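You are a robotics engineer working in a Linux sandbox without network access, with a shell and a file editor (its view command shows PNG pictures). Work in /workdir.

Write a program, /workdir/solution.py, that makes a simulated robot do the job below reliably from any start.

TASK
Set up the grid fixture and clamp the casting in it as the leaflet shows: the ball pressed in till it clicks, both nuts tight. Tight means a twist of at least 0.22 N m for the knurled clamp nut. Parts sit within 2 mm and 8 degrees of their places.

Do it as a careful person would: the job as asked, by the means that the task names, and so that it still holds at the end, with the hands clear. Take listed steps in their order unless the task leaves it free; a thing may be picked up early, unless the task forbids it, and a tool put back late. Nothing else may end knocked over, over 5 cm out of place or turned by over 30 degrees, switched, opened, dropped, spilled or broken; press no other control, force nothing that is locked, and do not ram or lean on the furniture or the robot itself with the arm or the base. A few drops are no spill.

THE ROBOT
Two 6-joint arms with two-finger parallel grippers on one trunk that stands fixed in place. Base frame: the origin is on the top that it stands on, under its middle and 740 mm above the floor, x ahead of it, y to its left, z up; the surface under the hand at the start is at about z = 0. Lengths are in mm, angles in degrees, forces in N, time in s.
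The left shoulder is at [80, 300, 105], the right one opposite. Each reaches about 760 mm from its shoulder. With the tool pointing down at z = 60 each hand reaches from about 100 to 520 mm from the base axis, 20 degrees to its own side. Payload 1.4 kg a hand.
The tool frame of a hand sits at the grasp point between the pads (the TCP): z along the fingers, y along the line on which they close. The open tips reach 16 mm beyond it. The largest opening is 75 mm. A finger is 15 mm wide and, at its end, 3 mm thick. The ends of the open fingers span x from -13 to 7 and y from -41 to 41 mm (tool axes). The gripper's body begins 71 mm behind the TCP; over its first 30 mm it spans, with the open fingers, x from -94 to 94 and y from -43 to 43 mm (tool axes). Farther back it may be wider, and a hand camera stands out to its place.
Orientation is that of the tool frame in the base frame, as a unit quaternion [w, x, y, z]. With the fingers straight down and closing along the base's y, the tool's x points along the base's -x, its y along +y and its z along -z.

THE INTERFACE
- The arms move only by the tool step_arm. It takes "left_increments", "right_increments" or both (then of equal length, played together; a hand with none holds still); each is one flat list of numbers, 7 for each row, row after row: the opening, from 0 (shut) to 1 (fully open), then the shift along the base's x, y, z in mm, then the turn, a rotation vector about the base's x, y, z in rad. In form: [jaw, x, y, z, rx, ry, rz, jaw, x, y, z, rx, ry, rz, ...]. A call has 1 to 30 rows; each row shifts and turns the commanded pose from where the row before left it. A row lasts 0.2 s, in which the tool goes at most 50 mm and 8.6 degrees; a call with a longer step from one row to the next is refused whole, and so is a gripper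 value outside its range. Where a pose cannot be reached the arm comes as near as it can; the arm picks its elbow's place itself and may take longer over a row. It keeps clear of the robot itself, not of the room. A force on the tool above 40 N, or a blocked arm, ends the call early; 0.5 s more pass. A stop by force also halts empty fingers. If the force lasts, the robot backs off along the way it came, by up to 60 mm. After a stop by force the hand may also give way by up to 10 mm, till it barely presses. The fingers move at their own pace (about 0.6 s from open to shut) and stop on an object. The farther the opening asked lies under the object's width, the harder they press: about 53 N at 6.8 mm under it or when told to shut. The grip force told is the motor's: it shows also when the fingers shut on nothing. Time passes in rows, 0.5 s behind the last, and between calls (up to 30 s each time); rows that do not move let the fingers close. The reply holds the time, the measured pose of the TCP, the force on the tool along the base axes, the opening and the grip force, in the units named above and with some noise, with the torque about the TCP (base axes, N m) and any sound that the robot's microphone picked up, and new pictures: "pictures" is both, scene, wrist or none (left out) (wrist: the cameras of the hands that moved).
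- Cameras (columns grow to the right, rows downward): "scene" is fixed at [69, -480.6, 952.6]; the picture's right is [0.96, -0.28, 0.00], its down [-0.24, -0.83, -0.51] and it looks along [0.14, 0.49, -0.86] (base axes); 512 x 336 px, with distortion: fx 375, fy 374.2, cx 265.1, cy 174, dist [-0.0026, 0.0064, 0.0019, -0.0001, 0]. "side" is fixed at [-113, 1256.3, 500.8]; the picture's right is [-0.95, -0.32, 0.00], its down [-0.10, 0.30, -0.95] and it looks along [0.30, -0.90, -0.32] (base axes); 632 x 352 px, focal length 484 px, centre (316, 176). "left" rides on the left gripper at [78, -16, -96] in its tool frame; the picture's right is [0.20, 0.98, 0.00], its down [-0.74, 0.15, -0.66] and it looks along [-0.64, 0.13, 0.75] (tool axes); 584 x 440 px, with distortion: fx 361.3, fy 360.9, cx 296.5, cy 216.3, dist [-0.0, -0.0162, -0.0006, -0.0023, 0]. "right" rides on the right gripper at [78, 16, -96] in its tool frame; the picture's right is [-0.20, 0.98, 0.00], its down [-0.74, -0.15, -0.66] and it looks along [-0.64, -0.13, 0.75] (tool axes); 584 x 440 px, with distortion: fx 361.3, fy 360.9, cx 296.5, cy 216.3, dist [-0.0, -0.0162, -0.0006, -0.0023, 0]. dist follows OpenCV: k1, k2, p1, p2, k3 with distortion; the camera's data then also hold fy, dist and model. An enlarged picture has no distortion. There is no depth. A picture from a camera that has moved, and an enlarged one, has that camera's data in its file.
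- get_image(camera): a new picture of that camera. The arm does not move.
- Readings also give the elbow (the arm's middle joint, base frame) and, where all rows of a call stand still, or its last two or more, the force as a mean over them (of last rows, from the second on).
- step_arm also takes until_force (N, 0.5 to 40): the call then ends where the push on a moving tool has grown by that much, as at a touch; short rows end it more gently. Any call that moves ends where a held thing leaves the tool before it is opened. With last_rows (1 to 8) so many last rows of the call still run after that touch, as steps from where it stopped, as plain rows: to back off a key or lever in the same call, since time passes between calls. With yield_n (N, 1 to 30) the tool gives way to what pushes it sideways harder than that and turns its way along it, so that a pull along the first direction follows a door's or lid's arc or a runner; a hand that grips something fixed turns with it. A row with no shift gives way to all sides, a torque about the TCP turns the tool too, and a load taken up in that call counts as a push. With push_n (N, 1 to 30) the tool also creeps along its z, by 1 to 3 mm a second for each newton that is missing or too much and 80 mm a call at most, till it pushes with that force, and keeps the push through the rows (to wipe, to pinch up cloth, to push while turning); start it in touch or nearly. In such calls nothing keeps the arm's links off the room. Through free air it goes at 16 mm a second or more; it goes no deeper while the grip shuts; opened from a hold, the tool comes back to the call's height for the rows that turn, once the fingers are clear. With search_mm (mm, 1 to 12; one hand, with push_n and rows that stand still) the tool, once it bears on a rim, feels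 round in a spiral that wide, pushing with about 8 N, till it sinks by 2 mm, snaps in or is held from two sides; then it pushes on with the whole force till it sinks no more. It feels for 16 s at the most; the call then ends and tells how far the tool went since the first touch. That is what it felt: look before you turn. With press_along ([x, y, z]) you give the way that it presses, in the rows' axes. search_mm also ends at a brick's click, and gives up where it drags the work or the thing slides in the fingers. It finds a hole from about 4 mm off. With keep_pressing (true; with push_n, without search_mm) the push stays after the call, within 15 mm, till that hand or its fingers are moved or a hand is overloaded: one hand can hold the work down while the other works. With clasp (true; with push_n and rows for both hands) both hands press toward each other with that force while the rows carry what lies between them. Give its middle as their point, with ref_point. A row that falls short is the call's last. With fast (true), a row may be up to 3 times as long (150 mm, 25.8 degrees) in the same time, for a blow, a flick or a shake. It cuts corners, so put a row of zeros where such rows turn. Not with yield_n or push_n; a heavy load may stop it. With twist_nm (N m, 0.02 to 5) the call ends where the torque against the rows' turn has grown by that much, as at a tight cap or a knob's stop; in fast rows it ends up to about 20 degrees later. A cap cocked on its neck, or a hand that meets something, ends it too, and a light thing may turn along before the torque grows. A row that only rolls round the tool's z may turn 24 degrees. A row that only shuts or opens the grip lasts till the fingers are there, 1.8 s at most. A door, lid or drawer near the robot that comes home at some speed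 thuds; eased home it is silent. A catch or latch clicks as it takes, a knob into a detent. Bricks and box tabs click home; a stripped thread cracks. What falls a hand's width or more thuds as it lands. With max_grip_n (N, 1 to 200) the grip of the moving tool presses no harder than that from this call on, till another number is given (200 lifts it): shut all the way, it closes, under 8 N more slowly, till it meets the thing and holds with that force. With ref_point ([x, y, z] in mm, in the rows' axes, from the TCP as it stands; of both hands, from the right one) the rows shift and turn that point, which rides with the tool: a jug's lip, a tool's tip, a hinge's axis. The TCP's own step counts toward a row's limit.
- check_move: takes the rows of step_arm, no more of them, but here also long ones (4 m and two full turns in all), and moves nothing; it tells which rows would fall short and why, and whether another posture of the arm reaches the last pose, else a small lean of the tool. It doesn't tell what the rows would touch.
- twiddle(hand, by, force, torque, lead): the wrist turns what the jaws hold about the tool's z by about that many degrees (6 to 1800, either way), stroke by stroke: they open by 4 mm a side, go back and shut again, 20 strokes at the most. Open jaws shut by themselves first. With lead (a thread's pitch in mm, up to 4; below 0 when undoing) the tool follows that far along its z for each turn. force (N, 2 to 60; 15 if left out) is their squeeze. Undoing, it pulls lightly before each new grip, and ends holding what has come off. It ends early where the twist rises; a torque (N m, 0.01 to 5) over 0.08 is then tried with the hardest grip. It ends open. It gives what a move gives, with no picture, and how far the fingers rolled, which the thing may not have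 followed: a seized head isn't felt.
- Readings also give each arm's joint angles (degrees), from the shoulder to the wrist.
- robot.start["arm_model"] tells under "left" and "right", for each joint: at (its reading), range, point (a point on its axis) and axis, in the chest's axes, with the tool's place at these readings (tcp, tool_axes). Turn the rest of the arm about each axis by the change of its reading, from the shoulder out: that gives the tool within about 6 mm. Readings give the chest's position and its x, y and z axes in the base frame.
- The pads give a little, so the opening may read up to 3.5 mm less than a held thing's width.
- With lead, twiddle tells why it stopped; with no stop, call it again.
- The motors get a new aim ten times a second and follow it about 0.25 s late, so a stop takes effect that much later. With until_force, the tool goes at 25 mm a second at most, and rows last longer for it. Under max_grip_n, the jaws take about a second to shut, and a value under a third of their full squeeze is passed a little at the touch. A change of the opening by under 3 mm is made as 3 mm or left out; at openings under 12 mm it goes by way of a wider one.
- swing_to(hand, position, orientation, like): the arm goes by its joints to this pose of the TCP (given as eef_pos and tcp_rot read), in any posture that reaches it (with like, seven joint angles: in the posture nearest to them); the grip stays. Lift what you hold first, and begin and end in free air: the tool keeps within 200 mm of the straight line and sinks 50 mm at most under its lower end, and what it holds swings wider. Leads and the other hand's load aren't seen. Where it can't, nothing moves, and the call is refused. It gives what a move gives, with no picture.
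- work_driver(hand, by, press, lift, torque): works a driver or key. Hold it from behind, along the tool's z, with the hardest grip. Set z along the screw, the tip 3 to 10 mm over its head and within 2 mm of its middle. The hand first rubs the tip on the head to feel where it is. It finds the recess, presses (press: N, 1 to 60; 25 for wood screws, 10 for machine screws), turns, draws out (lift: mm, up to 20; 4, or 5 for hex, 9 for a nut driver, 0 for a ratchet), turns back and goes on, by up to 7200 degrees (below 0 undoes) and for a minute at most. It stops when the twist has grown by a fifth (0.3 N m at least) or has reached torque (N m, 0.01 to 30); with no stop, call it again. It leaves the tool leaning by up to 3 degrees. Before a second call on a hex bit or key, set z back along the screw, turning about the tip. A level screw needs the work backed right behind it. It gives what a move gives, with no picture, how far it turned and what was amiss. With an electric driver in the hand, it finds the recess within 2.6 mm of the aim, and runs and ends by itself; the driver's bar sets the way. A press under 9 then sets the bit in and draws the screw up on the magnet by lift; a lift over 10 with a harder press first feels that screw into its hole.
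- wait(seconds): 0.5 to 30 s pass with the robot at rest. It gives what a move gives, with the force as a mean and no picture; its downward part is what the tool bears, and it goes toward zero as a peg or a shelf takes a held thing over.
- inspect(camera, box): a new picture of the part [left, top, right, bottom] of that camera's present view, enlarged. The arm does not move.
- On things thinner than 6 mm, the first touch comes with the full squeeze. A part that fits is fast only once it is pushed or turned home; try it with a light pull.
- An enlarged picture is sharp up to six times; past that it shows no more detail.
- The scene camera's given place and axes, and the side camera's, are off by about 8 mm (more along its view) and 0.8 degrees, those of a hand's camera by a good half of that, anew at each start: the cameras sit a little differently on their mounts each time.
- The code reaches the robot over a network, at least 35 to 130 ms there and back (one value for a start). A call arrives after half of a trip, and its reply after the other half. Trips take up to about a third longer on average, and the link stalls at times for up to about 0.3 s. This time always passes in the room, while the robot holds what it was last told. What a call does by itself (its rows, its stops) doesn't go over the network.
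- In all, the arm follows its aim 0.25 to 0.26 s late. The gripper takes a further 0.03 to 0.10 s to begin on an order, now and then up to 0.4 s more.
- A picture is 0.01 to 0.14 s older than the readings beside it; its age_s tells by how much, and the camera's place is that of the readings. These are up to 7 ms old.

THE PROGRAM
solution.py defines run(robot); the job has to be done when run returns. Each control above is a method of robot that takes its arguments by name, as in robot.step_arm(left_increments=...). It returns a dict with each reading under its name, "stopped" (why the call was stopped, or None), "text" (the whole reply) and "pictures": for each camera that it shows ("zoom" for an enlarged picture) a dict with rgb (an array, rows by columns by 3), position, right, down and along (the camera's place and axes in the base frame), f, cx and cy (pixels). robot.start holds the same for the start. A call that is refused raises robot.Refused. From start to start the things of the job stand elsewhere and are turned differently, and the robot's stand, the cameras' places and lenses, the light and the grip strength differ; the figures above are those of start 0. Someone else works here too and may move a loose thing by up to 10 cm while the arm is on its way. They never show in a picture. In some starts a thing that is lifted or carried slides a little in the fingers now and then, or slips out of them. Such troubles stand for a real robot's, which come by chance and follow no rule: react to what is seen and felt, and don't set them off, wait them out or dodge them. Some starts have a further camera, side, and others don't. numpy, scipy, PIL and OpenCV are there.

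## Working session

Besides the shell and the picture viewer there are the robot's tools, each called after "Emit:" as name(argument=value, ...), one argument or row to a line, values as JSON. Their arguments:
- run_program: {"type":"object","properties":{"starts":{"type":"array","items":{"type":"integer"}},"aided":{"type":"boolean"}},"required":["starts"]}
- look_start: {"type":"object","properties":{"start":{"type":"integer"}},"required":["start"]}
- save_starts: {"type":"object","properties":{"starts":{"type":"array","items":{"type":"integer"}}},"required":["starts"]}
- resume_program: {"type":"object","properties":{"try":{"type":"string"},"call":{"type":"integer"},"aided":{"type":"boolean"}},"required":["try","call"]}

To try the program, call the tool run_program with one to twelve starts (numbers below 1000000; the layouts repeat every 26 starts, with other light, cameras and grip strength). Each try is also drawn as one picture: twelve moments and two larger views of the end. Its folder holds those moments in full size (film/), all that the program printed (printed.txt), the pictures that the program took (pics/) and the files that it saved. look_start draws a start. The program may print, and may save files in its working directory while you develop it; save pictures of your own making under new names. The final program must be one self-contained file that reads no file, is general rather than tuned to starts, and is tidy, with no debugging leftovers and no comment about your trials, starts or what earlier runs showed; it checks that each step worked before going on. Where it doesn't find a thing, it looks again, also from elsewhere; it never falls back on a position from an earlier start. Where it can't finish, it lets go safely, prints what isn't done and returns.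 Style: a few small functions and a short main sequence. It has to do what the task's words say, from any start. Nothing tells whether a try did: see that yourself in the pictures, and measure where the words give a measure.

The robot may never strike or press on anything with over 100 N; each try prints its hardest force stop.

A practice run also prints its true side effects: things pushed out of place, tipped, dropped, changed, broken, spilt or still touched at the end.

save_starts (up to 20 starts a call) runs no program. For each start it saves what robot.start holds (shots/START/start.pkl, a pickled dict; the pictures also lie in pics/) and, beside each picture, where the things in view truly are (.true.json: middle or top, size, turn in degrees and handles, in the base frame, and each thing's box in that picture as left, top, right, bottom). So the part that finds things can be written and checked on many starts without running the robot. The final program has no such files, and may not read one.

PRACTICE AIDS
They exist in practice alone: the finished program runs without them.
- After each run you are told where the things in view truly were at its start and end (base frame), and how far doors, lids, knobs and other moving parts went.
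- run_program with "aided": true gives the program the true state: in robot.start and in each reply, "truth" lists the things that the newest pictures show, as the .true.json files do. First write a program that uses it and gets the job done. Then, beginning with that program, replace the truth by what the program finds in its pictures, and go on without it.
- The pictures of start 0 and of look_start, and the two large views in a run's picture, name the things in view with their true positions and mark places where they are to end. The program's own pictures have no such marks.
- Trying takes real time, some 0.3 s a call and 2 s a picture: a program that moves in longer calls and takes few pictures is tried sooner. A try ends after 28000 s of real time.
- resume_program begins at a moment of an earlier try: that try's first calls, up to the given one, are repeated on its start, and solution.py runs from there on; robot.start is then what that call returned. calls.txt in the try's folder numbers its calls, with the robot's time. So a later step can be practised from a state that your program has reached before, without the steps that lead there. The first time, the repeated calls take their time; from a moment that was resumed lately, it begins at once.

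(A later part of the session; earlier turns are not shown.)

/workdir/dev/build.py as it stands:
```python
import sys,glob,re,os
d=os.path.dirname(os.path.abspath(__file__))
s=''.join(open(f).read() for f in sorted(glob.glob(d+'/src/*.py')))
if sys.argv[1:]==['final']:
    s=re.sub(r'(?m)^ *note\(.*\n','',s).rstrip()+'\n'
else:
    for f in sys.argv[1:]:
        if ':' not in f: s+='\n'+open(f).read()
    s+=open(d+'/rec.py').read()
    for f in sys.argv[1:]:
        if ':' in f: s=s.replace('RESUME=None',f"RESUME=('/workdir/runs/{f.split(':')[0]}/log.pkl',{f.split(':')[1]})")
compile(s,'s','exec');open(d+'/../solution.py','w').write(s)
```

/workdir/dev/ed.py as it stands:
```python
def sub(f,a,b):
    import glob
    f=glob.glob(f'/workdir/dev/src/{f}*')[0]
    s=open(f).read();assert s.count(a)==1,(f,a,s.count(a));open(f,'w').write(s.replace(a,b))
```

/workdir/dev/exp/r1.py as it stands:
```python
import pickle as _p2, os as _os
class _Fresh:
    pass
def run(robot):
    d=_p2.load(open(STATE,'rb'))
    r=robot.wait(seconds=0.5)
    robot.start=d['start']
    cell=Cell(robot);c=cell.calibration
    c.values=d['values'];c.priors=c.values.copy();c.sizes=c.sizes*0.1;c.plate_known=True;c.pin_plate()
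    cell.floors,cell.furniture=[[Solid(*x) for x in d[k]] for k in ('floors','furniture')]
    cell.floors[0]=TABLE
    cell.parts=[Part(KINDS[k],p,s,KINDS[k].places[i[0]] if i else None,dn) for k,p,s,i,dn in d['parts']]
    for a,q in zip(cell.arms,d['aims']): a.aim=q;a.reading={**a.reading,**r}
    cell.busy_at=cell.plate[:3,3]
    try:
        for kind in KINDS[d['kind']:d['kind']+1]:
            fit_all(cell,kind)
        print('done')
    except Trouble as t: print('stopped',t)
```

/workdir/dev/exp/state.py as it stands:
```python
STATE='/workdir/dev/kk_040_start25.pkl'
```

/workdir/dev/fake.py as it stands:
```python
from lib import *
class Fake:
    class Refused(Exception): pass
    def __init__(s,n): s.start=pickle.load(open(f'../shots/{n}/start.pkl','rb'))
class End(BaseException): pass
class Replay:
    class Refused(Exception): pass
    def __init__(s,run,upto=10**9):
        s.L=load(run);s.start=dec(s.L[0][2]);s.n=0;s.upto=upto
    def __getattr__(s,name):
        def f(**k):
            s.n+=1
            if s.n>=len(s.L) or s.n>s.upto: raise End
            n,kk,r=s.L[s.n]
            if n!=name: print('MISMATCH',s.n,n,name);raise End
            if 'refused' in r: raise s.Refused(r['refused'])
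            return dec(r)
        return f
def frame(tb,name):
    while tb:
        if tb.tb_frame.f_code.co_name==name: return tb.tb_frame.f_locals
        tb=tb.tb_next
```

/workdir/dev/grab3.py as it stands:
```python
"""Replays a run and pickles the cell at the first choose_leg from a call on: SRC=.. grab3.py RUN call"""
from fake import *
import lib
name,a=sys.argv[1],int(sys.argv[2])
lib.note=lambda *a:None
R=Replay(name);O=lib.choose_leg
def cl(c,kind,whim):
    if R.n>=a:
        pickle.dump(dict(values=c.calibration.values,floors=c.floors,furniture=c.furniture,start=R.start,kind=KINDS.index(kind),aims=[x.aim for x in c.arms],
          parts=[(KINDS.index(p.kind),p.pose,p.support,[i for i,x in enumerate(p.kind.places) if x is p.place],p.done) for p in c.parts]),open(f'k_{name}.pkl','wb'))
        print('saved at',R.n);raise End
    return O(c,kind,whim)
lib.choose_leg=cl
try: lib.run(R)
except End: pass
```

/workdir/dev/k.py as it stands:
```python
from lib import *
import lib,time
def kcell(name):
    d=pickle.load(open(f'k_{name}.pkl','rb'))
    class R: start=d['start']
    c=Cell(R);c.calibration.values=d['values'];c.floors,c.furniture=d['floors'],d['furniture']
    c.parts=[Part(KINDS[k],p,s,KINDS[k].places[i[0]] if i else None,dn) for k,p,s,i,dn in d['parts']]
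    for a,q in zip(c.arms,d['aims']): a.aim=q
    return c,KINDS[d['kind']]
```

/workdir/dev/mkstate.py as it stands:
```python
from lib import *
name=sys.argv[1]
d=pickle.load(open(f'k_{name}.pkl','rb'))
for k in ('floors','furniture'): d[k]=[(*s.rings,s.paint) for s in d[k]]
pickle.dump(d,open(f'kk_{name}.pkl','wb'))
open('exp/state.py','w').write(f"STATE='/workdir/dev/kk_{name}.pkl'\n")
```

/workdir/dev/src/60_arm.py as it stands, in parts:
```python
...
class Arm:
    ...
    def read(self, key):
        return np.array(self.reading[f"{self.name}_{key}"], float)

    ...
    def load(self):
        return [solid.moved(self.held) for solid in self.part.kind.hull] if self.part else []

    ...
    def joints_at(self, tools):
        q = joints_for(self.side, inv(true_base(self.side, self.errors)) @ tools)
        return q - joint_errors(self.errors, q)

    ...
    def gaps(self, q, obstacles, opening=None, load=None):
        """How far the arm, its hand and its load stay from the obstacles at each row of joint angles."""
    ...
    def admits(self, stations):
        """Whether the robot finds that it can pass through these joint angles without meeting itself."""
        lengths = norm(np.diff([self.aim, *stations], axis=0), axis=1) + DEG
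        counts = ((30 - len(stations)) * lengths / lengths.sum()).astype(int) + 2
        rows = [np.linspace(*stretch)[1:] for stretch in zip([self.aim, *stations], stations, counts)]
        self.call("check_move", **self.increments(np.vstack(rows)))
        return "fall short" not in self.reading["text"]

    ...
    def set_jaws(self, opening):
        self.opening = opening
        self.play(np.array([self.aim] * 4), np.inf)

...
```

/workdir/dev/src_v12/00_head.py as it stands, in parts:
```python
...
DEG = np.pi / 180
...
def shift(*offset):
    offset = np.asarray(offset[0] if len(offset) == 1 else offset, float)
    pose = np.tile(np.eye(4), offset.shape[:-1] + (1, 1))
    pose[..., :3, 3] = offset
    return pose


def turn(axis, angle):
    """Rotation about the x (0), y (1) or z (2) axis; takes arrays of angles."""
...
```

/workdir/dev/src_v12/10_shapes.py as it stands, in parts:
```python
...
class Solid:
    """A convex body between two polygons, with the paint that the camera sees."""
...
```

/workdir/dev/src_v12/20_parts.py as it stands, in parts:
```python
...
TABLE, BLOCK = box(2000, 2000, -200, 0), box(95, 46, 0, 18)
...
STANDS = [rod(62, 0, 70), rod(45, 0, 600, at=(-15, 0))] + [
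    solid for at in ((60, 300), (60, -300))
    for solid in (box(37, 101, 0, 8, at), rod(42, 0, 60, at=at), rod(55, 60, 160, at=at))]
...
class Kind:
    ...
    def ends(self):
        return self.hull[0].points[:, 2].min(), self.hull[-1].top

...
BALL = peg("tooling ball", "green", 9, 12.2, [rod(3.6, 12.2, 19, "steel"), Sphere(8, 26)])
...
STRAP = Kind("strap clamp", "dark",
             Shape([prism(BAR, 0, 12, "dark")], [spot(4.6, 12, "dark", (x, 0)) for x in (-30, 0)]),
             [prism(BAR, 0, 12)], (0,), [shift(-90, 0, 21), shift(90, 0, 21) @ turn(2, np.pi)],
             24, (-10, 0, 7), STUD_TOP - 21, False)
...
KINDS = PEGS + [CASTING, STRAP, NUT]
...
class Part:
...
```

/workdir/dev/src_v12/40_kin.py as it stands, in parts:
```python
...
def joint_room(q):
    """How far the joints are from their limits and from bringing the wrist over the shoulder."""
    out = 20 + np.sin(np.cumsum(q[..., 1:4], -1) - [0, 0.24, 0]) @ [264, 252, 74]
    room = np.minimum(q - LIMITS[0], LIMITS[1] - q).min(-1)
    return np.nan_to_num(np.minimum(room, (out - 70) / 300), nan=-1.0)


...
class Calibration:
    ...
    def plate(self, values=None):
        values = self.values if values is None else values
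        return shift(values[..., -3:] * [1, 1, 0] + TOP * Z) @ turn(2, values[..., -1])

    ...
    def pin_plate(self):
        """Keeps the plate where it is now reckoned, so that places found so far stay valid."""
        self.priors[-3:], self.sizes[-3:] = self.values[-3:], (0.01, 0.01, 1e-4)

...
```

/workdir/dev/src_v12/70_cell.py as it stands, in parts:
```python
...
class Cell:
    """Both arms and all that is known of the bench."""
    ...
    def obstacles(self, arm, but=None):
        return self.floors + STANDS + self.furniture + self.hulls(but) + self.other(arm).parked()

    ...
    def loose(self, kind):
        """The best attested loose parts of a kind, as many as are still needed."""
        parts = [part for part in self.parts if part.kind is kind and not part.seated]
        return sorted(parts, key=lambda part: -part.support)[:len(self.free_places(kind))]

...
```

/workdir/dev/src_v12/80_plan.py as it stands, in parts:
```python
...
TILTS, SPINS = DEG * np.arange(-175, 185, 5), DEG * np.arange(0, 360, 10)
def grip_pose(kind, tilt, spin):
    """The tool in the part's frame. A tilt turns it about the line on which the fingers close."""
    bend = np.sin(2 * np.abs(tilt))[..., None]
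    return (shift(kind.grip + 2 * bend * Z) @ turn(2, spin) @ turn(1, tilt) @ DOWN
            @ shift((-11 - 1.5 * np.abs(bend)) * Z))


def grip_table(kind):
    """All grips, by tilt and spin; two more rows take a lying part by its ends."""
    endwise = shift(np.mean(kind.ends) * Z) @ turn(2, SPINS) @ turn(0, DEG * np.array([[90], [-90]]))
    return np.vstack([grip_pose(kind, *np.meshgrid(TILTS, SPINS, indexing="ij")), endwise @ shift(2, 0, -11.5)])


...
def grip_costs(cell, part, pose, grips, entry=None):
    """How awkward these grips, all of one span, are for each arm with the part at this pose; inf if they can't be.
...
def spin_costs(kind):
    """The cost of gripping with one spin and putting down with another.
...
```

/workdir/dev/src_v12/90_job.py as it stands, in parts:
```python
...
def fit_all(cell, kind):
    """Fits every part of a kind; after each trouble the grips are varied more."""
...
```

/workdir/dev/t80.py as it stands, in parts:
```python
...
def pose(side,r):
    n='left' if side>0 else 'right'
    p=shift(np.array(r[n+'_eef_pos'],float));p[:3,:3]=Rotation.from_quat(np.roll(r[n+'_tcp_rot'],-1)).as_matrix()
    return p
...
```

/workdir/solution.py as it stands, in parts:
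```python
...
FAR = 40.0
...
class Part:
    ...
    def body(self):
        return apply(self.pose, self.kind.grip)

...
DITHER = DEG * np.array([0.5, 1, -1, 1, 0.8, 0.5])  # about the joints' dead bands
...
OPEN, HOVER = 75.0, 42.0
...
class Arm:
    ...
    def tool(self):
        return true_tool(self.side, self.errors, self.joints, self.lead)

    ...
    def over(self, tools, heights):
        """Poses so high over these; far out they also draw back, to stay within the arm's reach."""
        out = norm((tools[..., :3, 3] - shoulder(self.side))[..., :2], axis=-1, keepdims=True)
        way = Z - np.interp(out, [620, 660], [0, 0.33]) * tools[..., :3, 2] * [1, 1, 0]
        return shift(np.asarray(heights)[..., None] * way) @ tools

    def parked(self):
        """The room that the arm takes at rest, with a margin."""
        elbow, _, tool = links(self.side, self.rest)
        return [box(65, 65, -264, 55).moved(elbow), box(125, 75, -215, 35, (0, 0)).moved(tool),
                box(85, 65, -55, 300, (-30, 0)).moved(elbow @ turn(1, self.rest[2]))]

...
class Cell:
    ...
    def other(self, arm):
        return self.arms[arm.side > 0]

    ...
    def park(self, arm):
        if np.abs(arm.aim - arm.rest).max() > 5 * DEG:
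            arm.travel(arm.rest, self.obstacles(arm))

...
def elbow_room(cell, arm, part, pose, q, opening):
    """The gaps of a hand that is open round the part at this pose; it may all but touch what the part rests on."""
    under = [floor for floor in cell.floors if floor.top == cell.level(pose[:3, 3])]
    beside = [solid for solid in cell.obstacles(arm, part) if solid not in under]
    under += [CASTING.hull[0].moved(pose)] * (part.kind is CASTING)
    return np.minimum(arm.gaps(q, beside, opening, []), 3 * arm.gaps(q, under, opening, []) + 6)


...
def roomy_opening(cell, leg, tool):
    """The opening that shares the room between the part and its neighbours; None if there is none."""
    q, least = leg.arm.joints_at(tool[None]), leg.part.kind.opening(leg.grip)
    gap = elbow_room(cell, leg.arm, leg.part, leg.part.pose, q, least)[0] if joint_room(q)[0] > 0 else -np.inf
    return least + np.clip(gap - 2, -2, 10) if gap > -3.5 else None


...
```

```bash
cd /workdir/dev; export OMP_NUM_THREADS=1 OPENBLAS_NUM_THREADS=1; grep -v check_move ../runs/049_start72/notes.txt | grep -v "  plate" | tail -32 | cut -c1-150; grep check_move ../runs/049_start51/notes.txt | awk -F'[][ ]' '$2>476' | head -12 | cut -c1-330; grep -E "stock|^   strap" ../runs/049_start51/notes.txt; (SRC=src_v12 timeout 560 python3 grab3.py 049_start51 476)
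```

```text
[608 1432]     firm 13 0.36 [ 0.29 -0.06  1.01 -0.64 -0.38  4.01] 31.1
[609 1433]     firm 14 0.43 [ 0.14 -0.15  1.04 -0.69 -0.46  4.28] 31.1
[613 0]   seated clamp nut 0.9 252 [ 0.48  0.14 -6.57 -0.02 -0.19  0.  ] [0.9  0.21 0.22 0.17]
[615 1443]     firm 1 0.48 [ 0.43 -0.82  0.48  0.09 -0.26  3.35] 30.3
[619 0]   seated clamp nut 0.89 244 [ 0.57  0.1  -6.47 -0.04 -0.26  0.  ] [0.89 0.2  0.22 0.17]
[620 1450] leg clamp nut 17.0 right from [ 389.89 -425.9    13.76] 1 tilt 5 to [ 355.99 -151.21   62.  ] 1 tilt 5 span 32
[625 0] loose clamp nut 0.76 0.86 [ 0.56 -0.6   0.6  -0.   -0.   -0.  ]
[626 1468]   at grip 50 [ 0.55  0.69  1.8  -0.12 -0.08 -0.25] [ 1.8  0.4 -0.1]
[633 0]   held 0.92 211 [-0.38  0.37 -0.22  0.4  -0.3  -0.28]
[637 1494]   over [ 0.35  0.39  0.5   0.18 -0.05  0.15]
[638 1499]   down [ 0.1  -0.63  0.52  0.27 -0.38  0.17] [3.2 1.7 4.2]
[639 1503]   home [-0.32  0.22  0.69 -0.03 -0.2   0.03] [1.1 0.4 0.6]
[643 0]   seated clamp nut 0.87 237 [ 0.13 -0.34  0.78 -0.28 -0.08  0.  ] [0.87 0.87 0.87 0.16]
[643 0] stroke right 40 0.0
[648 0]   seated clamp nut 0.9 248 [ 0.31  0.19  1.16 -0.04  0.2   0.  ] [0.9  0.9  0.88 0.27]
[657 0]   seated clamp nut 0.88 244 [0.34 0.37 0.35 0.46 0.19 0.  ] [0.88 0.89 0.88 0.21]
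[665 0]   seated clamp nut 0.9 250 [ 0.2   0.37 -0.45  0.63  0.32  0.  ] [0.9  0.9  0.9  0.24]
[673 0]   seated clamp nut 0.88 244 [ 0.24  0.38 -1.1   0.64  0.32  0.  ] [0.88 0.86 0.28 0.21]
[681 0]   seated clamp nut 0.89 244 [ 0.17  0.39 -1.82  0.81  0.43  0.01] [0.89 0.89 0.17 0.18]
[689 0]   seated clamp nut 0.9 249 [ 0.1   0.36 -2.53  0.73  0.42  0.  ] [0.9  0.89 0.23 0.21]
[697 0]   seated clamp nut 0.85 233 [ 0.2   0.46 -3.12  0.87  0.43  0.  ] [0.85 0.87 0.26 0.18]
[705 0]   seated clamp nut 0.89 244 [ 0.19  0.46 -3.83  0.8   0.39  0.  ] [0.89 0.88 0.18 0.18]
[713 0]   seated clamp nut 0.88 241 [ 0.21  0.37 -4.47  0.64  0.36 -0.  ] [0.88 0.88 0.23 0.17]
[721 0]   seated clamp nut 0.87 238 [ 0.22  0.38 -5.15  0.59  0.35 -0.  ] [0.87 0.87 0.28 0.18]
[729 0]   seated clamp nut 0.9 246 [ 0.19  0.32 -5.62  0.42  0.46 -0.  ] [0.9  0.88 0.23 0.17]
[731 1765]     firm 3 0.34 [-0.16  1.4   0.7   0.37 -0.44  3.41] 31.1
[732 1766]     firm 4 0.14 [-0.43  3.13  0.9   0.46 -0.8   2.15] 30.3
[733 1767]     firm 5 0.33 [-0.5   3.66  0.69  0.43 -0.79  3.64] 30.0
[734 1768]     firm 6 0.49 [-0.11  4.59  0.48  0.21 -0.79  4.73] 30.0
[738 0]   seated clamp nut 0.89 246 [ 0.11  0.3  -5.76  0.52  0.52 -0.01] [0.89 0.27 0.2  0.19]
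[740 1776]     firm 1 0.43 [ 0.64 -0.34 -0.4  -0.2  -0.47  3.66] 30.7
[744 0]   seated clamp nut 0.88 243 [ 0.12  0.32 -5.73  0.44  0.55 -0.01] [0.88 0.3  0.25 0.18]
[477 0]   > check_move None ["left hand would fall short: row 23, 24, 25, 26, 27, 28 (row 23: the arm would meet the robot's body; short by 7.0 mm and 0.0 degrees; no clear posture reaches the last pose from here)"]
[478 0]   > check_move None ["left hand would fall short: row 24, 25, 26, 27, 28 (row 24: the arm would meet the robot's body; short by 16.0 mm and 0.0 degrees; no clear posture reaches the last pose from here)"]
[479 0]   > check_move None ["left hand would fall short: row 22, 23, 24, 25, 26, 27 (row 22: the arm would meet the robot's body; short by 3.0 mm and 1.0 degrees; no clear posture reaches the last pose from here)"]
[480 0]   > check_move None ["left hand would fall short: row 23, 24, 25, 26, 27, 28 (row 23: the arm would meet the robot's body; short by 7.0 mm and 0.0 degrees; no clear posture reaches the last pose from here)"]
[481 0]   > check_move None ["left hand would fall short: row 24, 25, 26, 27, 28 (row 24: the arm would meet the robot's body; short by 16.0 mm and 0.0 degrees; no clear posture reaches the last pose from here)"]
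[482 0]   > check_move None ["left hand would fall short: row 22, 23, 24, 25, 26, 27 (row 22: the arm would meet the robot's body; short by 3.0 mm and 1.0 degrees; no clear posture reaches the last pose from here)"]
[483 0]   > check_move None ["left hand would fall short: row 22, 23, 24, 25, 26, 27 (row 22: the arm would meet the robot's body; short by 4.0 mm and 2.0 degrees; no clear posture reaches the last pose from here)"]
[484 0]   > check_move None ["left hand would fall short: row 22, 23, 24, 25, 26, 27 (row 22: the arm would meet the robot's body; short by 5.0 mm and 2.0 degrees; no clear posture reaches the last pose from here)"]
[485 0]   > check_move None ["left hand would fall short: row 23, 24, 25, 26, 27, 28 (row 23: the arm would meet the robot's body; short by 8.0 mm and 5.0 degrees; no clear posture reaches the last pose from here)"]
[486 0]   > check_move None ["left hand would fall short: row 24, 25, 26, 27, 28 (row 24: the arm would meet the robot's body; short by 8.0 mm and 0.0 degrees; no clear posture reaches the last pose from here)"]
[487 0]   > check_move None ["left hand would fall short: row 22, 23, 24, 25, 26, 27 (row 22: the arm would meet the robot's body; short by 7.0 mm and 5.0 degrees; no clear posture reaches the last pose from here)"]
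[488 0]   > check_move None ["left hand would fall short: row 23, 24, 25, 26, 27 (row 23: the arm would meet the robot's body; short by 18.0 mm and 0.0 degrees; no clear posture reaches the last pose from here)"]
[140 0] stock 
   strap clamp 0.98 [221.22 320.76   6.16] 1 
   strap clamp 0.89 [  8.81 171.7    7.45] 1 
saved at 476
```

```bash
cd /workdir/dev; export OMP_NUM_THREADS=1 OPENBLAS_NUM_THREADS=1; cat > t91.py <<'E'
from k import *
c,kind=kcell('049_start51')
p=c.loose(kind)[0];print(p.pose.round(2))
ok=np.isfinite(spin_costs(kind).min(1))
for off in (0,12,24):
  g=shift(off,0,0)@grip_table(kind)[:-2]
  cs=grip_costs(c,p,p.pose,g)+spin_costs(kind).min(1)
  for s in range(2):
    idx=np.argwhere(cs[s]<np.inf);idx=idx[np.argsort(cs[s][cs[s]<np.inf])]
    print(off,s,len(idx));arm=c.arms[s]
    for i in idx[:6]:
        q=arm.joints_at(p.pose@g[tuple(i)])
        print('   ',round(TILTS[i[0]]/DEG),round(SPINS[i[1]]/DEG),round(cs[s][tuple(i)]),(q/DEG).round(),[arm.gaps(q[None],[x],42,[]).round()[0] for x in STANDS[:5]])
arm=c.arms[1];g=grip_table(kind)[:-2][:,ok].reshape(-1,4,4);T=p.pose@g;T=T[T[:,2,2]<-.5];q=arm.joints_at(T);r=joint_room(q)/DEG
print((r>2).sum())
q=q[r>2];T=T[r>2];G=np.array([arm.gaps(q,[x],42,[]) for x in c.obstacles(arm,p)])
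for i in np.argsort(-G.min(0))[:8]: print((q[i]/DEG).round(),round(np.arccos(-T[i,2,2])/DEG),G[:,i].min().round(),G[:,i].argmin(),len(G))
E
python3 t91.py
```

```text
[[  0.71   0.7   -0.    14.7 ]
 [ -0.7    0.71  -0.   163.53]
 [ -0.     0.     1.    -0.34]
 [  0.     0.     0.     1.  ]]
0 0 127
    25 0 55 [-80.   3. 136.  64.  17. -33.] [np.float64(17.0), np.float64(35.0), np.float64(7.0), np.float64(40.0), np.float64(40.0)]
    30 0 55 [-78.   8. 134.  66.  19. -30.] [np.float64(12.0), np.float64(40.0), np.float64(7.0), np.float64(40.0), np.float64(40.0)]
    20 0 56 [-82.  -2. 139.  63.  15. -36.] [np.float64(23.0), np.float64(25.0), np.float64(7.0), np.float64(40.0), np.float64(40.0)]
    35 0 56 [-76.  14. 132.  68.  21. -27.] [np.float64(19.0), np.float64(38.0), np.float64(7.0), np.float64(38.0), np.float64(38.0)]
    15 0 56 [-85.  -7. 141.  61.  12. -40.] [np.float64(23.0), np.float64(15.0), np.float64(7.0), np.float64(40.0), np.float64(40.0)]
    -5 180 59 [-121.  -29.  150.   64.    7.  103.] [np.float64(25.0), np.float64(25.0), np.float64(6.0), np.float64(25.0), np.float64(25.0)]
0 1 6
    35 20 74 [ 82.  37.  92.  40. -32. 110.] [np.float64(40.0), np.float64(31.0), np.float64(7.0), np.float64(40.0), np.float64(40.0)]
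    35 30 88 [ 82.  44.  80.  52. -34.  97.] [np.float64(40.0), np.float64(34.0), np.float64(6.0), np.float64(40.0), np.float64(28.0)]
    40 20 257 [ 81.  37.  94.  36. -37. 110.] [np.float64(40.0), np.float64(38.0), np.float64(7.0), np.float64(40.0), np.float64(40.0)]
    40 30 268 [ 80.  45.  81.  51. -39.  96.] [np.float64(40.0), np.float64(40.0), np.float64(6.0), np.float64(40.0), np.float64(37.0)]
    -50 180 318 [ 88.  25. 109.   7. -34. -34.] [np.float64(30.0), np.float64(-2.0), np.float64(8.0), np.float64(40.0), np.float64(40.0)]
    30 20 321 [ 83.  37.  90.  43. -27. 111.] [np.float64(40.0), np.float64(24.0), np.float64(7.0), np.float64(40.0), np.float64(33.0)]
12 0 133
    20 0 27 [-80.   0. 136.  63.  14. -34.] [np.float64(23.0), np.float64(35.0), np.float64(15.0), np.float64(40.0), np.float64(40.0)]
    25 0 28 [-78.   5. 134.  65.  16. -31.] [np.float64(23.0), np.float64(40.0), np.float64(15.0), np.float64(40.0), np.float64(40.0)]
    10 0 28 [-85.  -9. 141.  60.   9. -41.] [np.float64(23.0), np.float64(14.0), np.float64(14.0), np.float64(40.0), np.float64(40.0)]
    30 0 28 [-76.  10. 132.  67.  18. -28.] [np.float64(21.0), np.float64(40.0), np.float64(15.0), np.float64(40.0), np.float64(40.0)]
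    35 0 30 [-75.  16. 130.  69.  20. -26.] [np.float64(23.0), np.float64(40.0), np.float64(15.0), np.float64(40.0), np.float64(40.0)]
    15 0 30 [-82.  -4. 139.  61.  12. -37.] [np.float64(23.0), np.float64(25.0), np.float64(13.0), np.float64(40.0), np.float64(40.0)]
12 1 9
    35 20 54 [ 81.  36.  94.  40. -33. 109.] [np.float64(40.0), np.float64(38.0), np.float64(13.0), np.float64(40.0), np.float64(40.0)]
    30 20 55 [ 82.  35.  92.  43. -28. 109.] [np.float64(40.0), np.float64(31.0), np.float64(12.0), np.float64(40.0), np.float64(40.0)]
    35 30 60 [ 80.  42.  82.  52. -34.  96.] [np.float64(40.0), np.float64(40.0), np.float64(13.0), np.float64(40.0), np.float64(40.0)]
    30 30 62 [ 82.  42.  81.  54. -29.  97.] [np.float64(40.0), np.float64(33.0), np.float64(13.0), np.float64(40.0), np.float64(30.0)]
    -50 180 70 [ 87.  23. 111.   7. -35. -35.] [np.float64(24.0), np.float64(5.0), np.float64(15.0), np.float64(40.0), np.float64(40.0)]
    40 20 240 [ 79.  36.  96.  36. -38. 108.] [np.float64(39.0), np.float64(40.0), np.float64(13.0), np.float64(40.0), np.float64(40.0)]
24 0 137
    10 0 15 [-83.  -7. 139.  59.   9. -38.] [np.float64(23.0), np.float64(24.0), np.float64(19.0), np.float64(40.0), np.float64(40.0)]
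    15 0 15 [-80.  -2. 137.  61.  11. -35.] [np.float64(23.0), np.float64(34.0), np.float64(22.0), np.float64(40.0), np.float64(40.0)]
    20 0 15 [-78.   3. 134.  63.  13. -32.] [np.float64(23.0), np.float64(40.0), np.float64(23.0), np.float64(40.0), np.float64(40.0)]
    25 0 15 [-76.   8. 132.  66.  16. -30.] [np.float64(23.0), np.float64(40.0), np.float64(23.0), np.float64(40.0), np.float64(40.0)]
    30 0 17 [-75.  13. 129.  68.  17. -27.] [np.float64(23.0), np.float64(40.0), np.float64(23.0), np.float64(40.0), np.float64(40.0)]
    35 0 19 [-73.  17. 127.  71.  19. -24.] [np.float64(23.0), np.float64(40.0), np.float64(23.0), np.float64(40.0), np.float64(40.0)]
24 1 14
    30 20 30 [ 81.  34.  94.  43. -28. 108.] [np.float64(39.0), np.float64(38.0), np.float64(20.0), np.float64(40.0), np.float64(40.0)]
    35 20 31 [ 79.  35.  96.  40. -33. 107.] [np.float64(39.0), np.float64(40.0), np.float64(20.0), np.float64(40.0), np.float64(40.0)]
    25 20 32 [ 82.  34.  91.  47. -23. 109.] [np.float64(39.0), np.float64(29.0), np.float64(20.0), np.float64(40.0), np.float64(40.0)]
    35 30 39 [ 79.  41.  84.  52. -34.  94.] [np.float64(40.0), np.float64(40.0), np.float64(20.0), np.float64(40.0), np.float64(40.0)]
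    30 30 39 [ 80.  40.  83.  54. -29.  96.] [np.float64(40.0), np.float64(40.0), np.float64(20.0), np.float64(40.0), np.float64(40.0)]
    -50 180 40 [ 86.  22. 112.   8. -35. -36.] [np.float64(24.0), np.float64(12.0), np.float64(21.0), np.float64(40.0), np.float64(40.0)]
106
[ 82.  44.  80.  52. -34.  97.] 35 2.0 0 40
[ 82.  37.  92.  40. -32. 110.] 35 2.0 0 40
[ 88.  25. 109.   7. -34. -34.] 50 -2.0 4 40
[ 80.  45.  81.  51. -39.  96.] 40 -2.0 0 40
[ 81.  37.  94.  36. -37. 110.] 40 -2.0 0 40
[ 83.  37.  90.  43. -27. 111.] 30 -2.0 37 40
[ 83.  43.  79.  54. -28.  99.] 30 -4.0 37 40
[ 84.  33.  95.  28. -50. -59.] 55 -9.0 0 40
```

```bash
cd /workdir/dev; export OMP_NUM_THREADS=1 OPENBLAS_NUM_THREADS=1; python3 - <<'E'
from ed import sub
sub('80','''def grip_table(kind):
    """All grips, by tilt and spin; two more rows take a lying part by its ends."""
    endwise = shift(np.mean(kind.ends) * Z) @ turn(2, SPINS) @ turn(0, DEG * np.array([[90], [-90]]))
    return np.vstack([grip_pose(kind, *np.meshgrid(TILTS, SPINS, indexing="ij")), endwise @ shift(2, 0, -11.5)])
''','''def grip_tables(kind):
    """The usual grips, by tilt and spin, and those for tight spots: near a strap's ends, or on a lying part's."""
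    usual = grip_pose(kind, *np.meshgrid(TILTS, SPINS, indexing="ij"))
    if kind is STRAP:
        return usual, np.vstack([shift(x, 0, 0) @ usual for x in (24, -20)])
    endwise = shift(np.mean(kind.ends) * Z) @ turn(2, SPINS) @ turn(0, DEG * np.array([[90], [-90]]))
    return usual, endwise @ shift(2, 0, -11.5)
''')
sub('80','''    kind, spins, grips = part.kind, spin_costs(part.kind), grip_table(part.kind)
''','''    kind, spins, (usual, rare) = part.kind, spin_costs(part.kind), grip_tables(part.kind)
    grips = np.vstack([usual, rare])
''')
sub('80','''np.hstack([grip_costs(cell, part, pose, rows, entry) for rows in (grips[:-2], grips[-2:])])
''','''np.hstack([grip_costs(cell, part, pose, usual, entry),
                                 grip_costs(cell, part, pose, rare, entry) + 12])
''')
sub('85','grip_table(BALL)[:-2]','grip_tables(BALL)[0]')
E
cat > exp/adm.py <<'E'
import pickle as _p2
def run(robot):
    d=_p2.load(open(STATE,'rb'))
    r=robot.wait(seconds=0.5)
    robot.start=d['start']
    cell=Cell(robot);c=cell.calibration
    c.values=d['values'];c.priors=c.values.copy();c.sizes=c.sizes*0.1;c.plate_known=True;c.pin_plate()
    cell.floors,cell.furniture=[[Solid(*x) for x in d[k]] for k in ('floors','furniture')]
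    cell.floors[0]=TABLE
    cell.parts=[Part(KINDS[k],p,s,KINDS[k].places[i[0]] if i else None,dn) for k,p,s,i,dn in d['parts']]
    for a,q in zip(cell.arms,d['aims']): a.aim=q;a.reading={**a.reading,**r}
    cell.busy_at=cell.plate[:3,3]
    arm=cell.arms[0];p=cell.loose(STRAP)[0]
    print('width',arm.read('grip_width'))
    for real,row in ((75,75),(75,42),(42,42),(42,75)):
        arm.set_jaws(real);arm.opening=row
        print(real,row,[[int(cell.admits(arm,p.pose@shift(x,0,0)@grip_pose(STRAP,np.array(t*DEG),np.array(0.)))) for x in range(0,33,4)] for t in (10,25)])
    arm.set_jaws(75)
    try:
        for kind in KINDS[d['kind']:d['kind']+1]:
            fit_all(cell,kind)
        print('done')
    except Trouble as t: print('stopped',t)
E
python3 mkstate.py 049_start51; python3 build.py exp/state.py exp/adm.py
```

```text
Traceback (most recent call last):
  File "<stdin>", line 22, in <module>
  File "/workdir/dev/ed.py", line 4, in sub
    s=open(f).read();assert s.count(a)==1,(f,a,s.count(a));open(f,'w').write(s.replace(a,b))
                            ^^^^^^^^^^^^^
AssertionError: ('/workdir/dev/src/85_carry.py', 'grip_table(BALL)[:-2]', 0)
```

Emit:
resume_program(
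  try="049_start51",
  call=476,
)

```text
start 51: the program ran to its end; ended at 1875 s after 4686 calls; force stops 0; side effects: none; picture: runs/050_start51/film.png
truly, at the start (base frame, mm): yellow rest pad middle [613.0, 252.0, 14.0], turned -67.0 degrees; yellow rest pad middle [732.0, 377.0, 14.0], turned 144.0 degrees; yellow rest pad middle [542.0, 231.0, 14.0], turned 168.0 degrees; blue locating pin middle [280.0, 378.0, 21.0], turned 15.0 degrees; blue locating pin middle [586.0, 201.0, 21.0], turned -148.0 degrees; red heel post middle [333.0, 350.0, 22.0], turned 71.0 degrees; red heel post middle [329.0, 291.0, 22.0], turned -123.0 degrees; bearing cover casting middle [212.0, -114.0, 13.0], turned -177.0 degrees; black strap clamp middle [202.0, 319.0, 6.0], turned -136.0 degrees; black strap clamp middle [4.0, 165.0, 6.0], turned -43.0 degrees; green tooling ball middle [425.0, 69.0, 9.0], turned -92.0 degrees; knurled clamp nut middle [100.0, -16.0, 10.0], turned 126.0 degrees; knurled clamp nut middle [182.0, 143.0, 10.0], turned 101.0 degrees; locator block middle [559.0, 375.0, 9.0], turned -135.0 degrees; fixture leaflet middle [622.0, 15.0, 133.0], turned -131.0 degrees
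truly, at the end (base frame, mm): yellow rest pad middle [407.0, 194.0, 22.0], turned -33.0 degrees; yellow rest pad middle [322.0, 110.0, 22.0], turned 168.0 degrees; yellow rest pad middle [343.0, 173.0, 22.0], turned 142.0 degrees; blue locating pin middle [364.0, 110.0, 29.0], turned -33.0 degrees; blue locating pin middle [406.0, 152.0, 29.0], turned -145.0 degrees; red heel post middle [279.0, 67.0, 30.0], turned -46.0 degrees; red heel post middle [449.0, 237.0, 30.0], turned -129.0 degrees; bearing cover casting middle [363.0, 152.0, 49.0], turned -135.0 degrees; black strap clamp middle [430.0, 218.0, 49.0], turned -135.0 degrees; black strap clamp middle [4.0, 165.0, 6.0], turned -43.0 degrees; green tooling ball middle [258.0, 131.0, 32.0], turned 133.0 degrees; knurled clamp nut middle [100.0, -16.0, 10.0], turned 126.0 degrees; knurled clamp nut middle [182.0, 143.0, 10.0], turned 101.0 degrees
width 51.5
75 75 [[0, 0, 0, 0, 0, 0, 0, 0, 0], [0, 0, 0, 0, 0, 0, 0, 0, 0]]
75 42 [[0, 0, 0, 0, 0, 0, 0, 0, 0], [0, 0, 0, 0, 0, 0, 0, 0, 0]]
42 42 [[0, 0, 0, 0, 0, 0, 0, 0, 0], [0, 0, 0, 0, 0, 0, 1, 1, 1]]
42 75 [[0, 0, 0, 0, 0, 0, 0, 0, 0], [0, 0, 0, 0, 0, 0, 1, 1, 1]]
stopped the strap clamp can't be gripped where it lies
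calls 4686 real 1883 cpu 537
```

```bash
cd /workdir/runs; grep -v check_move $(ls -d */ | tail -1)notes.txt | cut -c1-170 | grep -v -E "  plate|press" | head -40
```

```text
[472 0] TROUBLE the strap clamp can't be gripped where it lies
[880 0] TROUBLE the strap clamp can't be gripped where it lies
[1299 0] TROUBLE the strap clamp can't be gripped where it lies
[1724 0] TROUBLE the strap clamp can't be gripped where it lies
[2175 0] TROUBLE the strap clamp can't be gripped where it lies
[2646 0] TROUBLE the strap clamp can't be gripped where it lies
[3132 0] TROUBLE the strap clamp can't be gripped where it lies
[3632 0] TROUBLE the strap clamp can't be gripped where it lies
[4160 0] TROUBLE the strap clamp can't be gripped where it lies
[4686 0] TROUBLE the strap clamp can't be gripped where it lies
```

```bash
cd /workdir/dev; export OMP_NUM_THREADS=1 OPENBLAS_NUM_THREADS=1; python3 - <<'E'
from ed import sub
sub('90','grip_table(BALL)[:-2]','grip_tables(BALL)[0]')
sub('80','for x in (24, -20)','for x in (28, -22)')
sub('70','''    def admits(self, arm, tool):
        """Whether the robot lets a hand come down on this pose, which is in doubt near its own body."""
        above, q = arm.joints_at(arm.over(tool, [HOVER, 0]))
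        if arm.gaps(np.array([above, q]), STANDS + self.other(arm).parked(), OPEN).min() >= FAR:
            return True
        self.park(self.other(arm))
        sway = 2.5 * DITHER
''','''    def cramped(self, arm, tool):
        """Whether an open hand that comes down on this pose gets near the robot's own body."""
        return arm.gaps(arm.joints_at(arm.over(tool, [HOVER, 0])), STANDS + self.other(arm).parked(), OPEN).min() < FAR

    def admits(self, arm, tool, opening):
        """Whether the robot lets a hand come down on this pose; it judges by the fingers as they stand."""
        if not self.cramped(arm, tool):
            return True
        self.park(self.other(arm))
        if abs(arm.read("grip_width") - opening) > 3:
            arm.set_jaws(opening)
        (above, q), sway = arm.joints_at(arm.over(tool, [HOVER, 0])), 2.5 * DITHER
''')
sub('80','''    place: np.ndarray    # the target in the plate's frame; None for a stopover
''','''    place: np.ndarray    # the target in the plate's frame; None for a stopover

    @property
    def opening(self):
        return self.part.kind.opening(self.grip)
''')
sub('80','''                 and cell.admits(leg.arm, leg.part.pose @ leg.grip)
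                 and cell.admits(leg.arm, leg.target @ leg.release)), None)''','''                 and cell.admits(leg.arm, leg.part.pose @ leg.grip, leg.opening)
                 and cell.admits(leg.arm, leg.target @ leg.release, leg.opening)), None)''')
sub('85','''    q, least = leg.arm.joints_at(tool[None]), leg.part.kind.opening(leg.grip)
    gap = elbow_room(cell, leg.arm, leg.part, leg.part.pose, q, least)[0] if joint_room(q)[0] > 0 else -np.inf
    return least + np.clip(gap - 2, -2, 10) if gap > -3.5 else None
''','''    q = leg.arm.joints_at(tool[None])
    gap = elbow_room(cell, leg.arm, leg.part, leg.part.pose, q, leg.opening)[0] if joint_room(q)[0] > 0 else -np.inf
    return leg.opening + np.clip(gap - 2, -2, 2 if cell.cramped(leg.arm, tool) else 10) if gap > -3.5 else None
''')
sub('85','''    cramped = arm.gaps(arm.joints_at(arm.over(planned @ leg.grip, [HOVER])), STANDS, OPEN) < 25
    arm.opening, cell.busy_at = part.kind.opening(leg.grip) + 10 if cramped else OPEN, part.body
''','''    arm.opening, cell.busy_at = leg.opening if cell.cramped(arm, planned @ leg.grip) else OPEN, part.body
''')
sub('85','not cell.admits(arm, tool):','not cell.admits(arm, tool, leg.opening):')
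sub('85','roomy_opening(cell, leg, tool) or part.kind.opening(leg.grip))','roomy_opening(cell, leg, tool) or leg.opening)')
E
sed "s/KINDS\[d\['kind'\]:d\['kind'\]+1\]/KINDS[d['kind']:]/; s/for kind in KINDS\[d/print(cell.arms[0].opening);cell.arms[0].opening=52\n        for kind in KINDS[d/" exp/r1.py > exp/r7.py; python3 build.py exp/state.py exp/r7.py; python3 -m pyflakes ../solution.py | head
```

```text
python3.13: No module named pyflakes
```

Emit:
resume_program(
  try="049_start51",
  call=476,
)

```text
start 51: the program ran to its end; ended at 2001 s after 427 calls; force stops 0; side effects: none; picture: runs/051_start51/film.png
truly, at the start (base frame, mm): yellow rest pad middle [613.0, 252.0, 14.0], turned -67.0 degrees; yellow rest pad middle [732.0, 377.0, 14.0], turned 144.0 degrees; yellow rest pad middle [542.0, 231.0, 14.0], turned 168.0 degrees; blue locating pin middle [280.0, 378.0, 21.0], turned 15.0 degrees; blue locating pin middle [586.0, 201.0, 21.0], turned -148.0 degrees; red heel post middle [333.0, 350.0, 22.0], turned 71.0 degrees; red heel post middle [329.0, 291.0, 22.0], turned -123.0 degrees; bearing cover casting middle [212.0, -114.0, 13.0], turned -177.0 degrees; black strap clamp middle [202.0, 319.0, 6.0], turned -136.0 degrees; black strap clamp middle [4.0, 165.0, 6.0], turned -43.0 degrees; green tooling ball middle [425.0, 69.0, 9.0], turned -92.0 degrees; knurled clamp nut middle [100.0, -16.0, 10.0], turned 126.0 degrees; knurled clamp nut middle [182.0, 143.0, 10.0], turned 101.0 degrees; locator block middle [559.0, 375.0, 9.0], turned -135.0 degrees; fixture leaflet middle [622.0, 15.0, 133.0], turned -131.0 degrees
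truly, at the end (base frame, mm): red heel post middle [279.0, 67.0, 30.0], turned -46.0 degrees; red heel post middle [449.0, 237.0, 30.0], turned -129.0 degrees; bearing cover casting middle [364.0, 152.0, 49.0], turned -135.0 degrees; black strap clamp middle [430.0, 217.0, 49.0], turned -135.0 degrees; black strap clamp middle [297.0, 86.0, 49.0], turned 46.0 degrees; green tooling ball middle [258.0, 131.0, 32.0], turned 133.0 degrees; knurled clamp nut middle [428.0, 216.0, 65.0], turned -57.0 degrees; knurled clamp nut middle [301.0, 88.0, 65.0], turned 58.0 degrees; locator block middle [559.0, 375.0, 9.0], turned -135.0 degrees; fixture leaflet middle [622.0, 15.0, 133.0], turned -131.0 degrees
75.0
done
calls 427 real 806 cpu 76
```

```bash
cd /workdir/runs; grep -v check_move $(ls -d */ | tail -1)notes.txt | cut -c1-170 | grep -v -E "  plate|press|firm" | head -50
```

```text
[47 0] leg strap clamp 78.0 left from [  7.58 170.56   6.66] 1 tilt 20 to [309.74  81.9   43.  ] 1 tilt 20 span 24
[53 0] loose strap clamp 0.78 0.8 [ 1.68  1.71  1.19 -0.01  0.01 -0.3 ]
[55 1153]   at grip 44 [ 0.18  0.53 -0.42  0.18 -0.04  0.12] [-0.9 -0.3  0.4]
[62 0]   held 0.73 172 [-0.57  0.52  0.59 -1.21 -1.2  -1.08]
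[66 1180]   over [-0.27 -0.12 -1.15  0.1   0.01 -0.02]
[67 1185]   down [ 0.61  1.17 10.61  0.73 -0.26 -0.09] [ 0.2 -0.5 -1.1]
[68 1189]   home [ 0.18 -0.59  0.53 -0.18 -0.15 -0.13] [ 2.9 -1.  -0.5]
[69 1193]   pushed [ 0.38  0.26  0.86 -0.28 -0.18  0.07] [ 2.9 -0.6 -1.8]
[73 0]   seated strap clamp 0.9 197 [-0.62  0.33 -0.22  0.57 -0.13  0.41] [0.9  0.9  0.91 0.57]
[73 0] leg clamp nut 17.0 left from [192.26 139.69  12.87] 1 tilt 5 to [309.74  81.9   62.  ] 1 tilt 5 span 32
[79 0] loose clamp nut 0.68 0.78 [-0.51  0.12  0.63  0.01 -0.01 -0.  ]
[80 1216]   at grip 50 [ 0.47 -0.9   1.03 -0.16 -0.07 -0.16] [-0.8  1.8 -0.5]
[87 0]   held 0.95 202 [-0.83  0.3  -0.3  -0.2  -0.24 -0.01]
[91 1241]   over [ 0.09 -0.86  0.34 -0.15 -0.15 -0.18]
[92 1246]   down [ 0.47 -0.04  0.72 -0.26 -0.32 -0.03] [ 0.3 -0.9  2.5]
[93 1250]   home [ 0.78  0.31  0.48 -0.02 -0.13 -0.18] [ 1.  -1.  -1.7]
[97 0]   seated clamp nut 0.95 263 [ 0.09 -0.29  0.72 -0.13  0.08 -0.  ] [0.95 0.95 0.95 0.19]
[97 0] stroke left 41 5.0
[102 0]   seated clamp nut 0.93 257 [ 0.24  0.12  0.79 -0.14 -0.06 -0.  ] [0.93 0.93 0.93 0.22]
[111 0]   seated clamp nut 0.93 270 [ 0.17  0.15 -0.01  0.12  0.11  0.  ] [0.93 0.93 0.94 0.2 ]
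[119 0]   seated clamp nut 0.88 238 [ 0.39  0.31 -0.46  0.27 -0.03  0.  ] [0.88 0.88 0.86 0.22]
[127 0]   seated clamp nut 0.89 250 [ 0.41  0.3  -1.14  0.26 -0.1   0.  ] [0.89 0.89 0.14 0.21]
[135 0]   seated clamp nut 0.89 254 [ 0.39  0.27 -1.88  0.21 -0.11  0.  ] [0.89 0.9  0.23 0.21]
[143 0]   seated clamp nut 0.89 253 [ 0.37  0.27 -2.56  0.2  -0.06 -0.  ] [0.89 0.89 0.25 0.22]
[151 0]   seated clamp nut 0.88 239 [ 0.39  0.27 -3.23  0.23 -0.07 -0.  ] [0.88 0.88 0.25 0.19]
[159 0]   seated clamp nut 0.88 250 [ 0.41  0.33 -3.88  0.22 -0.01 -0.  ] [0.88 0.88 0.24 0.12]
[167 0]   seated clamp nut 0.91 259 [ 0.3   0.25 -4.67  0.23  0.06  0.  ] [0.91 0.91 0.24 0.13]
[175 0]   seated clamp nut 0.89 249 [ 0.4   0.26 -5.27  0.15  0.01  0.  ] [0.89 0.89 0.24 0.14]
[195 0]   seated clamp nut 0.91 259 [ 0.37  0.22 -5.99  0.11  0.   -0.  ] [0.91 0.16 0.25 0.12]
[215 0]   seated clamp nut 0.93 261 [ 0.21  0.21 -6.8   0.2   0.09  0.  ] [0.93 0.14 0.27 0.11]
[224 0]   seated clamp nut 0.9 251 [ 0.32  0.23 -6.7   0.11 -0.03 -0.  ] [0.9  0.26 0.25 0.1 ]
[231 0]   seated clamp nut 0.91 252 [ 0.3   0.23 -6.76  0.24 -0.01  0.  ] [0.91 0.26 0.21 0.11]
[234 0] leg clamp nut 19.0 left from [104.61 -18.78  13.32] 1 tilt 10 to [439.96 206.18  62.  ] 1 tilt 10 span 32
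[240 0] loose clamp nut 0.56 0.62 [ 0.91  1.06  0.95 -0.    0.01 -0.  ]
[242 1598]   at grip 42 [-0.35  1.1   0.2   0.16 -0.17 -0.17] [1.  0.1 0.7]
[249 0]   held 0.89 186 [ 1.7   0.21  4.41 -0.05  2.48 -0.19]
[253 1627]   over [-0.88  0.75 -0.66  0.1   0.15  0.05]
[254 1632]   down [-0.12 -0.19  1.46  0.05 -0.12  0.06] [1.  0.2 2.1]
[255 1636]   home [-0.04 -0.34  1.4   0.29 -0.23 -0.45] [-4.8  1.6 -3.4]
[259 0]   seated clamp nut 0.81 215 [-0.29 -0.13  1.03 -0.11  0.23 -0.  ] [0.81 0.81 0.79 0.25]
[259 0] stroke left 29 15.0
[264 0]   seated clamp nut 0.89 244 [ 0.31  0.05  0.78 -0.05  0.24 -0.  ] [0.89 0.88 0.87 0.25]
[273 0]   seated clamp nut 0.92 279 [ 0.12  0.1   0.19 -0.01  0.54  0.  ] [0.92 0.91 0.29 0.17]
[281 0]   seated clamp nut 0.91 277 [ 0.09  0.1  -0.33 -0.05  0.58  0.  ] [0.91 0.91 0.2  0.18]
[289 0]   seated clamp nut 0.91 270 [ 0.07  0.06 -0.78 -0.06  0.58 -0.  ] [0.91 0.91 0.13 0.18]
[297 0]   seated clamp nut 0.91 275 [ 0.07  0.06 -1.3  -0.05  0.61 -0.  ] [0.91 0.91 0.11 0.2 ]
[305 0]   seated clamp nut 0.9 271 [ 0.08  0.09 -1.8  -0.07  0.59 -0.  ] [0.9  0.9  0.14 0.2 ]
[313 0]   seated clamp nut 0.9 271 [ 0.01  0.06 -2.27 -0.03  0.63 -0.  ] [0.9  0.91 0.24 0.12]
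[321 0]   seated clamp nut 0.92 283 [ 0.01  0.05 -2.77 -0.07  0.64 -0.  ] [0.92 0.92 0.2  0.13]
[329 0]   seated clamp nut 0.93 285 [ 0.01  0.06 -3.25 -0.14  0.6  -0.01] [0.93 0.93 0.26 0.1 ]
```

```bash
cd /workdir/dev && cp -r src src_v13 && python3 build.py final && wc -l ../solution.py && awk 'length>120{print FILENAME": "FNR": "length}' ../solution.py; cat build.py; python3 -c "import ast;ast.parse(open('/workdir/solution.py').read())"
```

```text
1738 ../solution.py
import sys,glob,re,os
d=os.path.dirname(os.path.abspath(__file__))
s=''.join(open(f).read() for f in sorted(glob.glob(d+'/src/*.py')))
if sys.argv[1:]==['final']:
    s=re.sub(r'(?m)^ *note\(.*\n','',s).rstrip()+'\n'
else:
    for f in sys.argv[1:]:
        if ':' not in f: s+='\n'+open(f).read()
    s+=open(d+'/rec.py').read()
    for f in sys.argv[1:]:
        if ':' in f: s=s.replace('RESUME=None',f"RESUME=('/workdir/runs/{f.split(':')[0]}/log.pkl',{f.split(':')[1]})")
compile(s,'s','exec');open(d+'/../solution.py','w').write(s)
```

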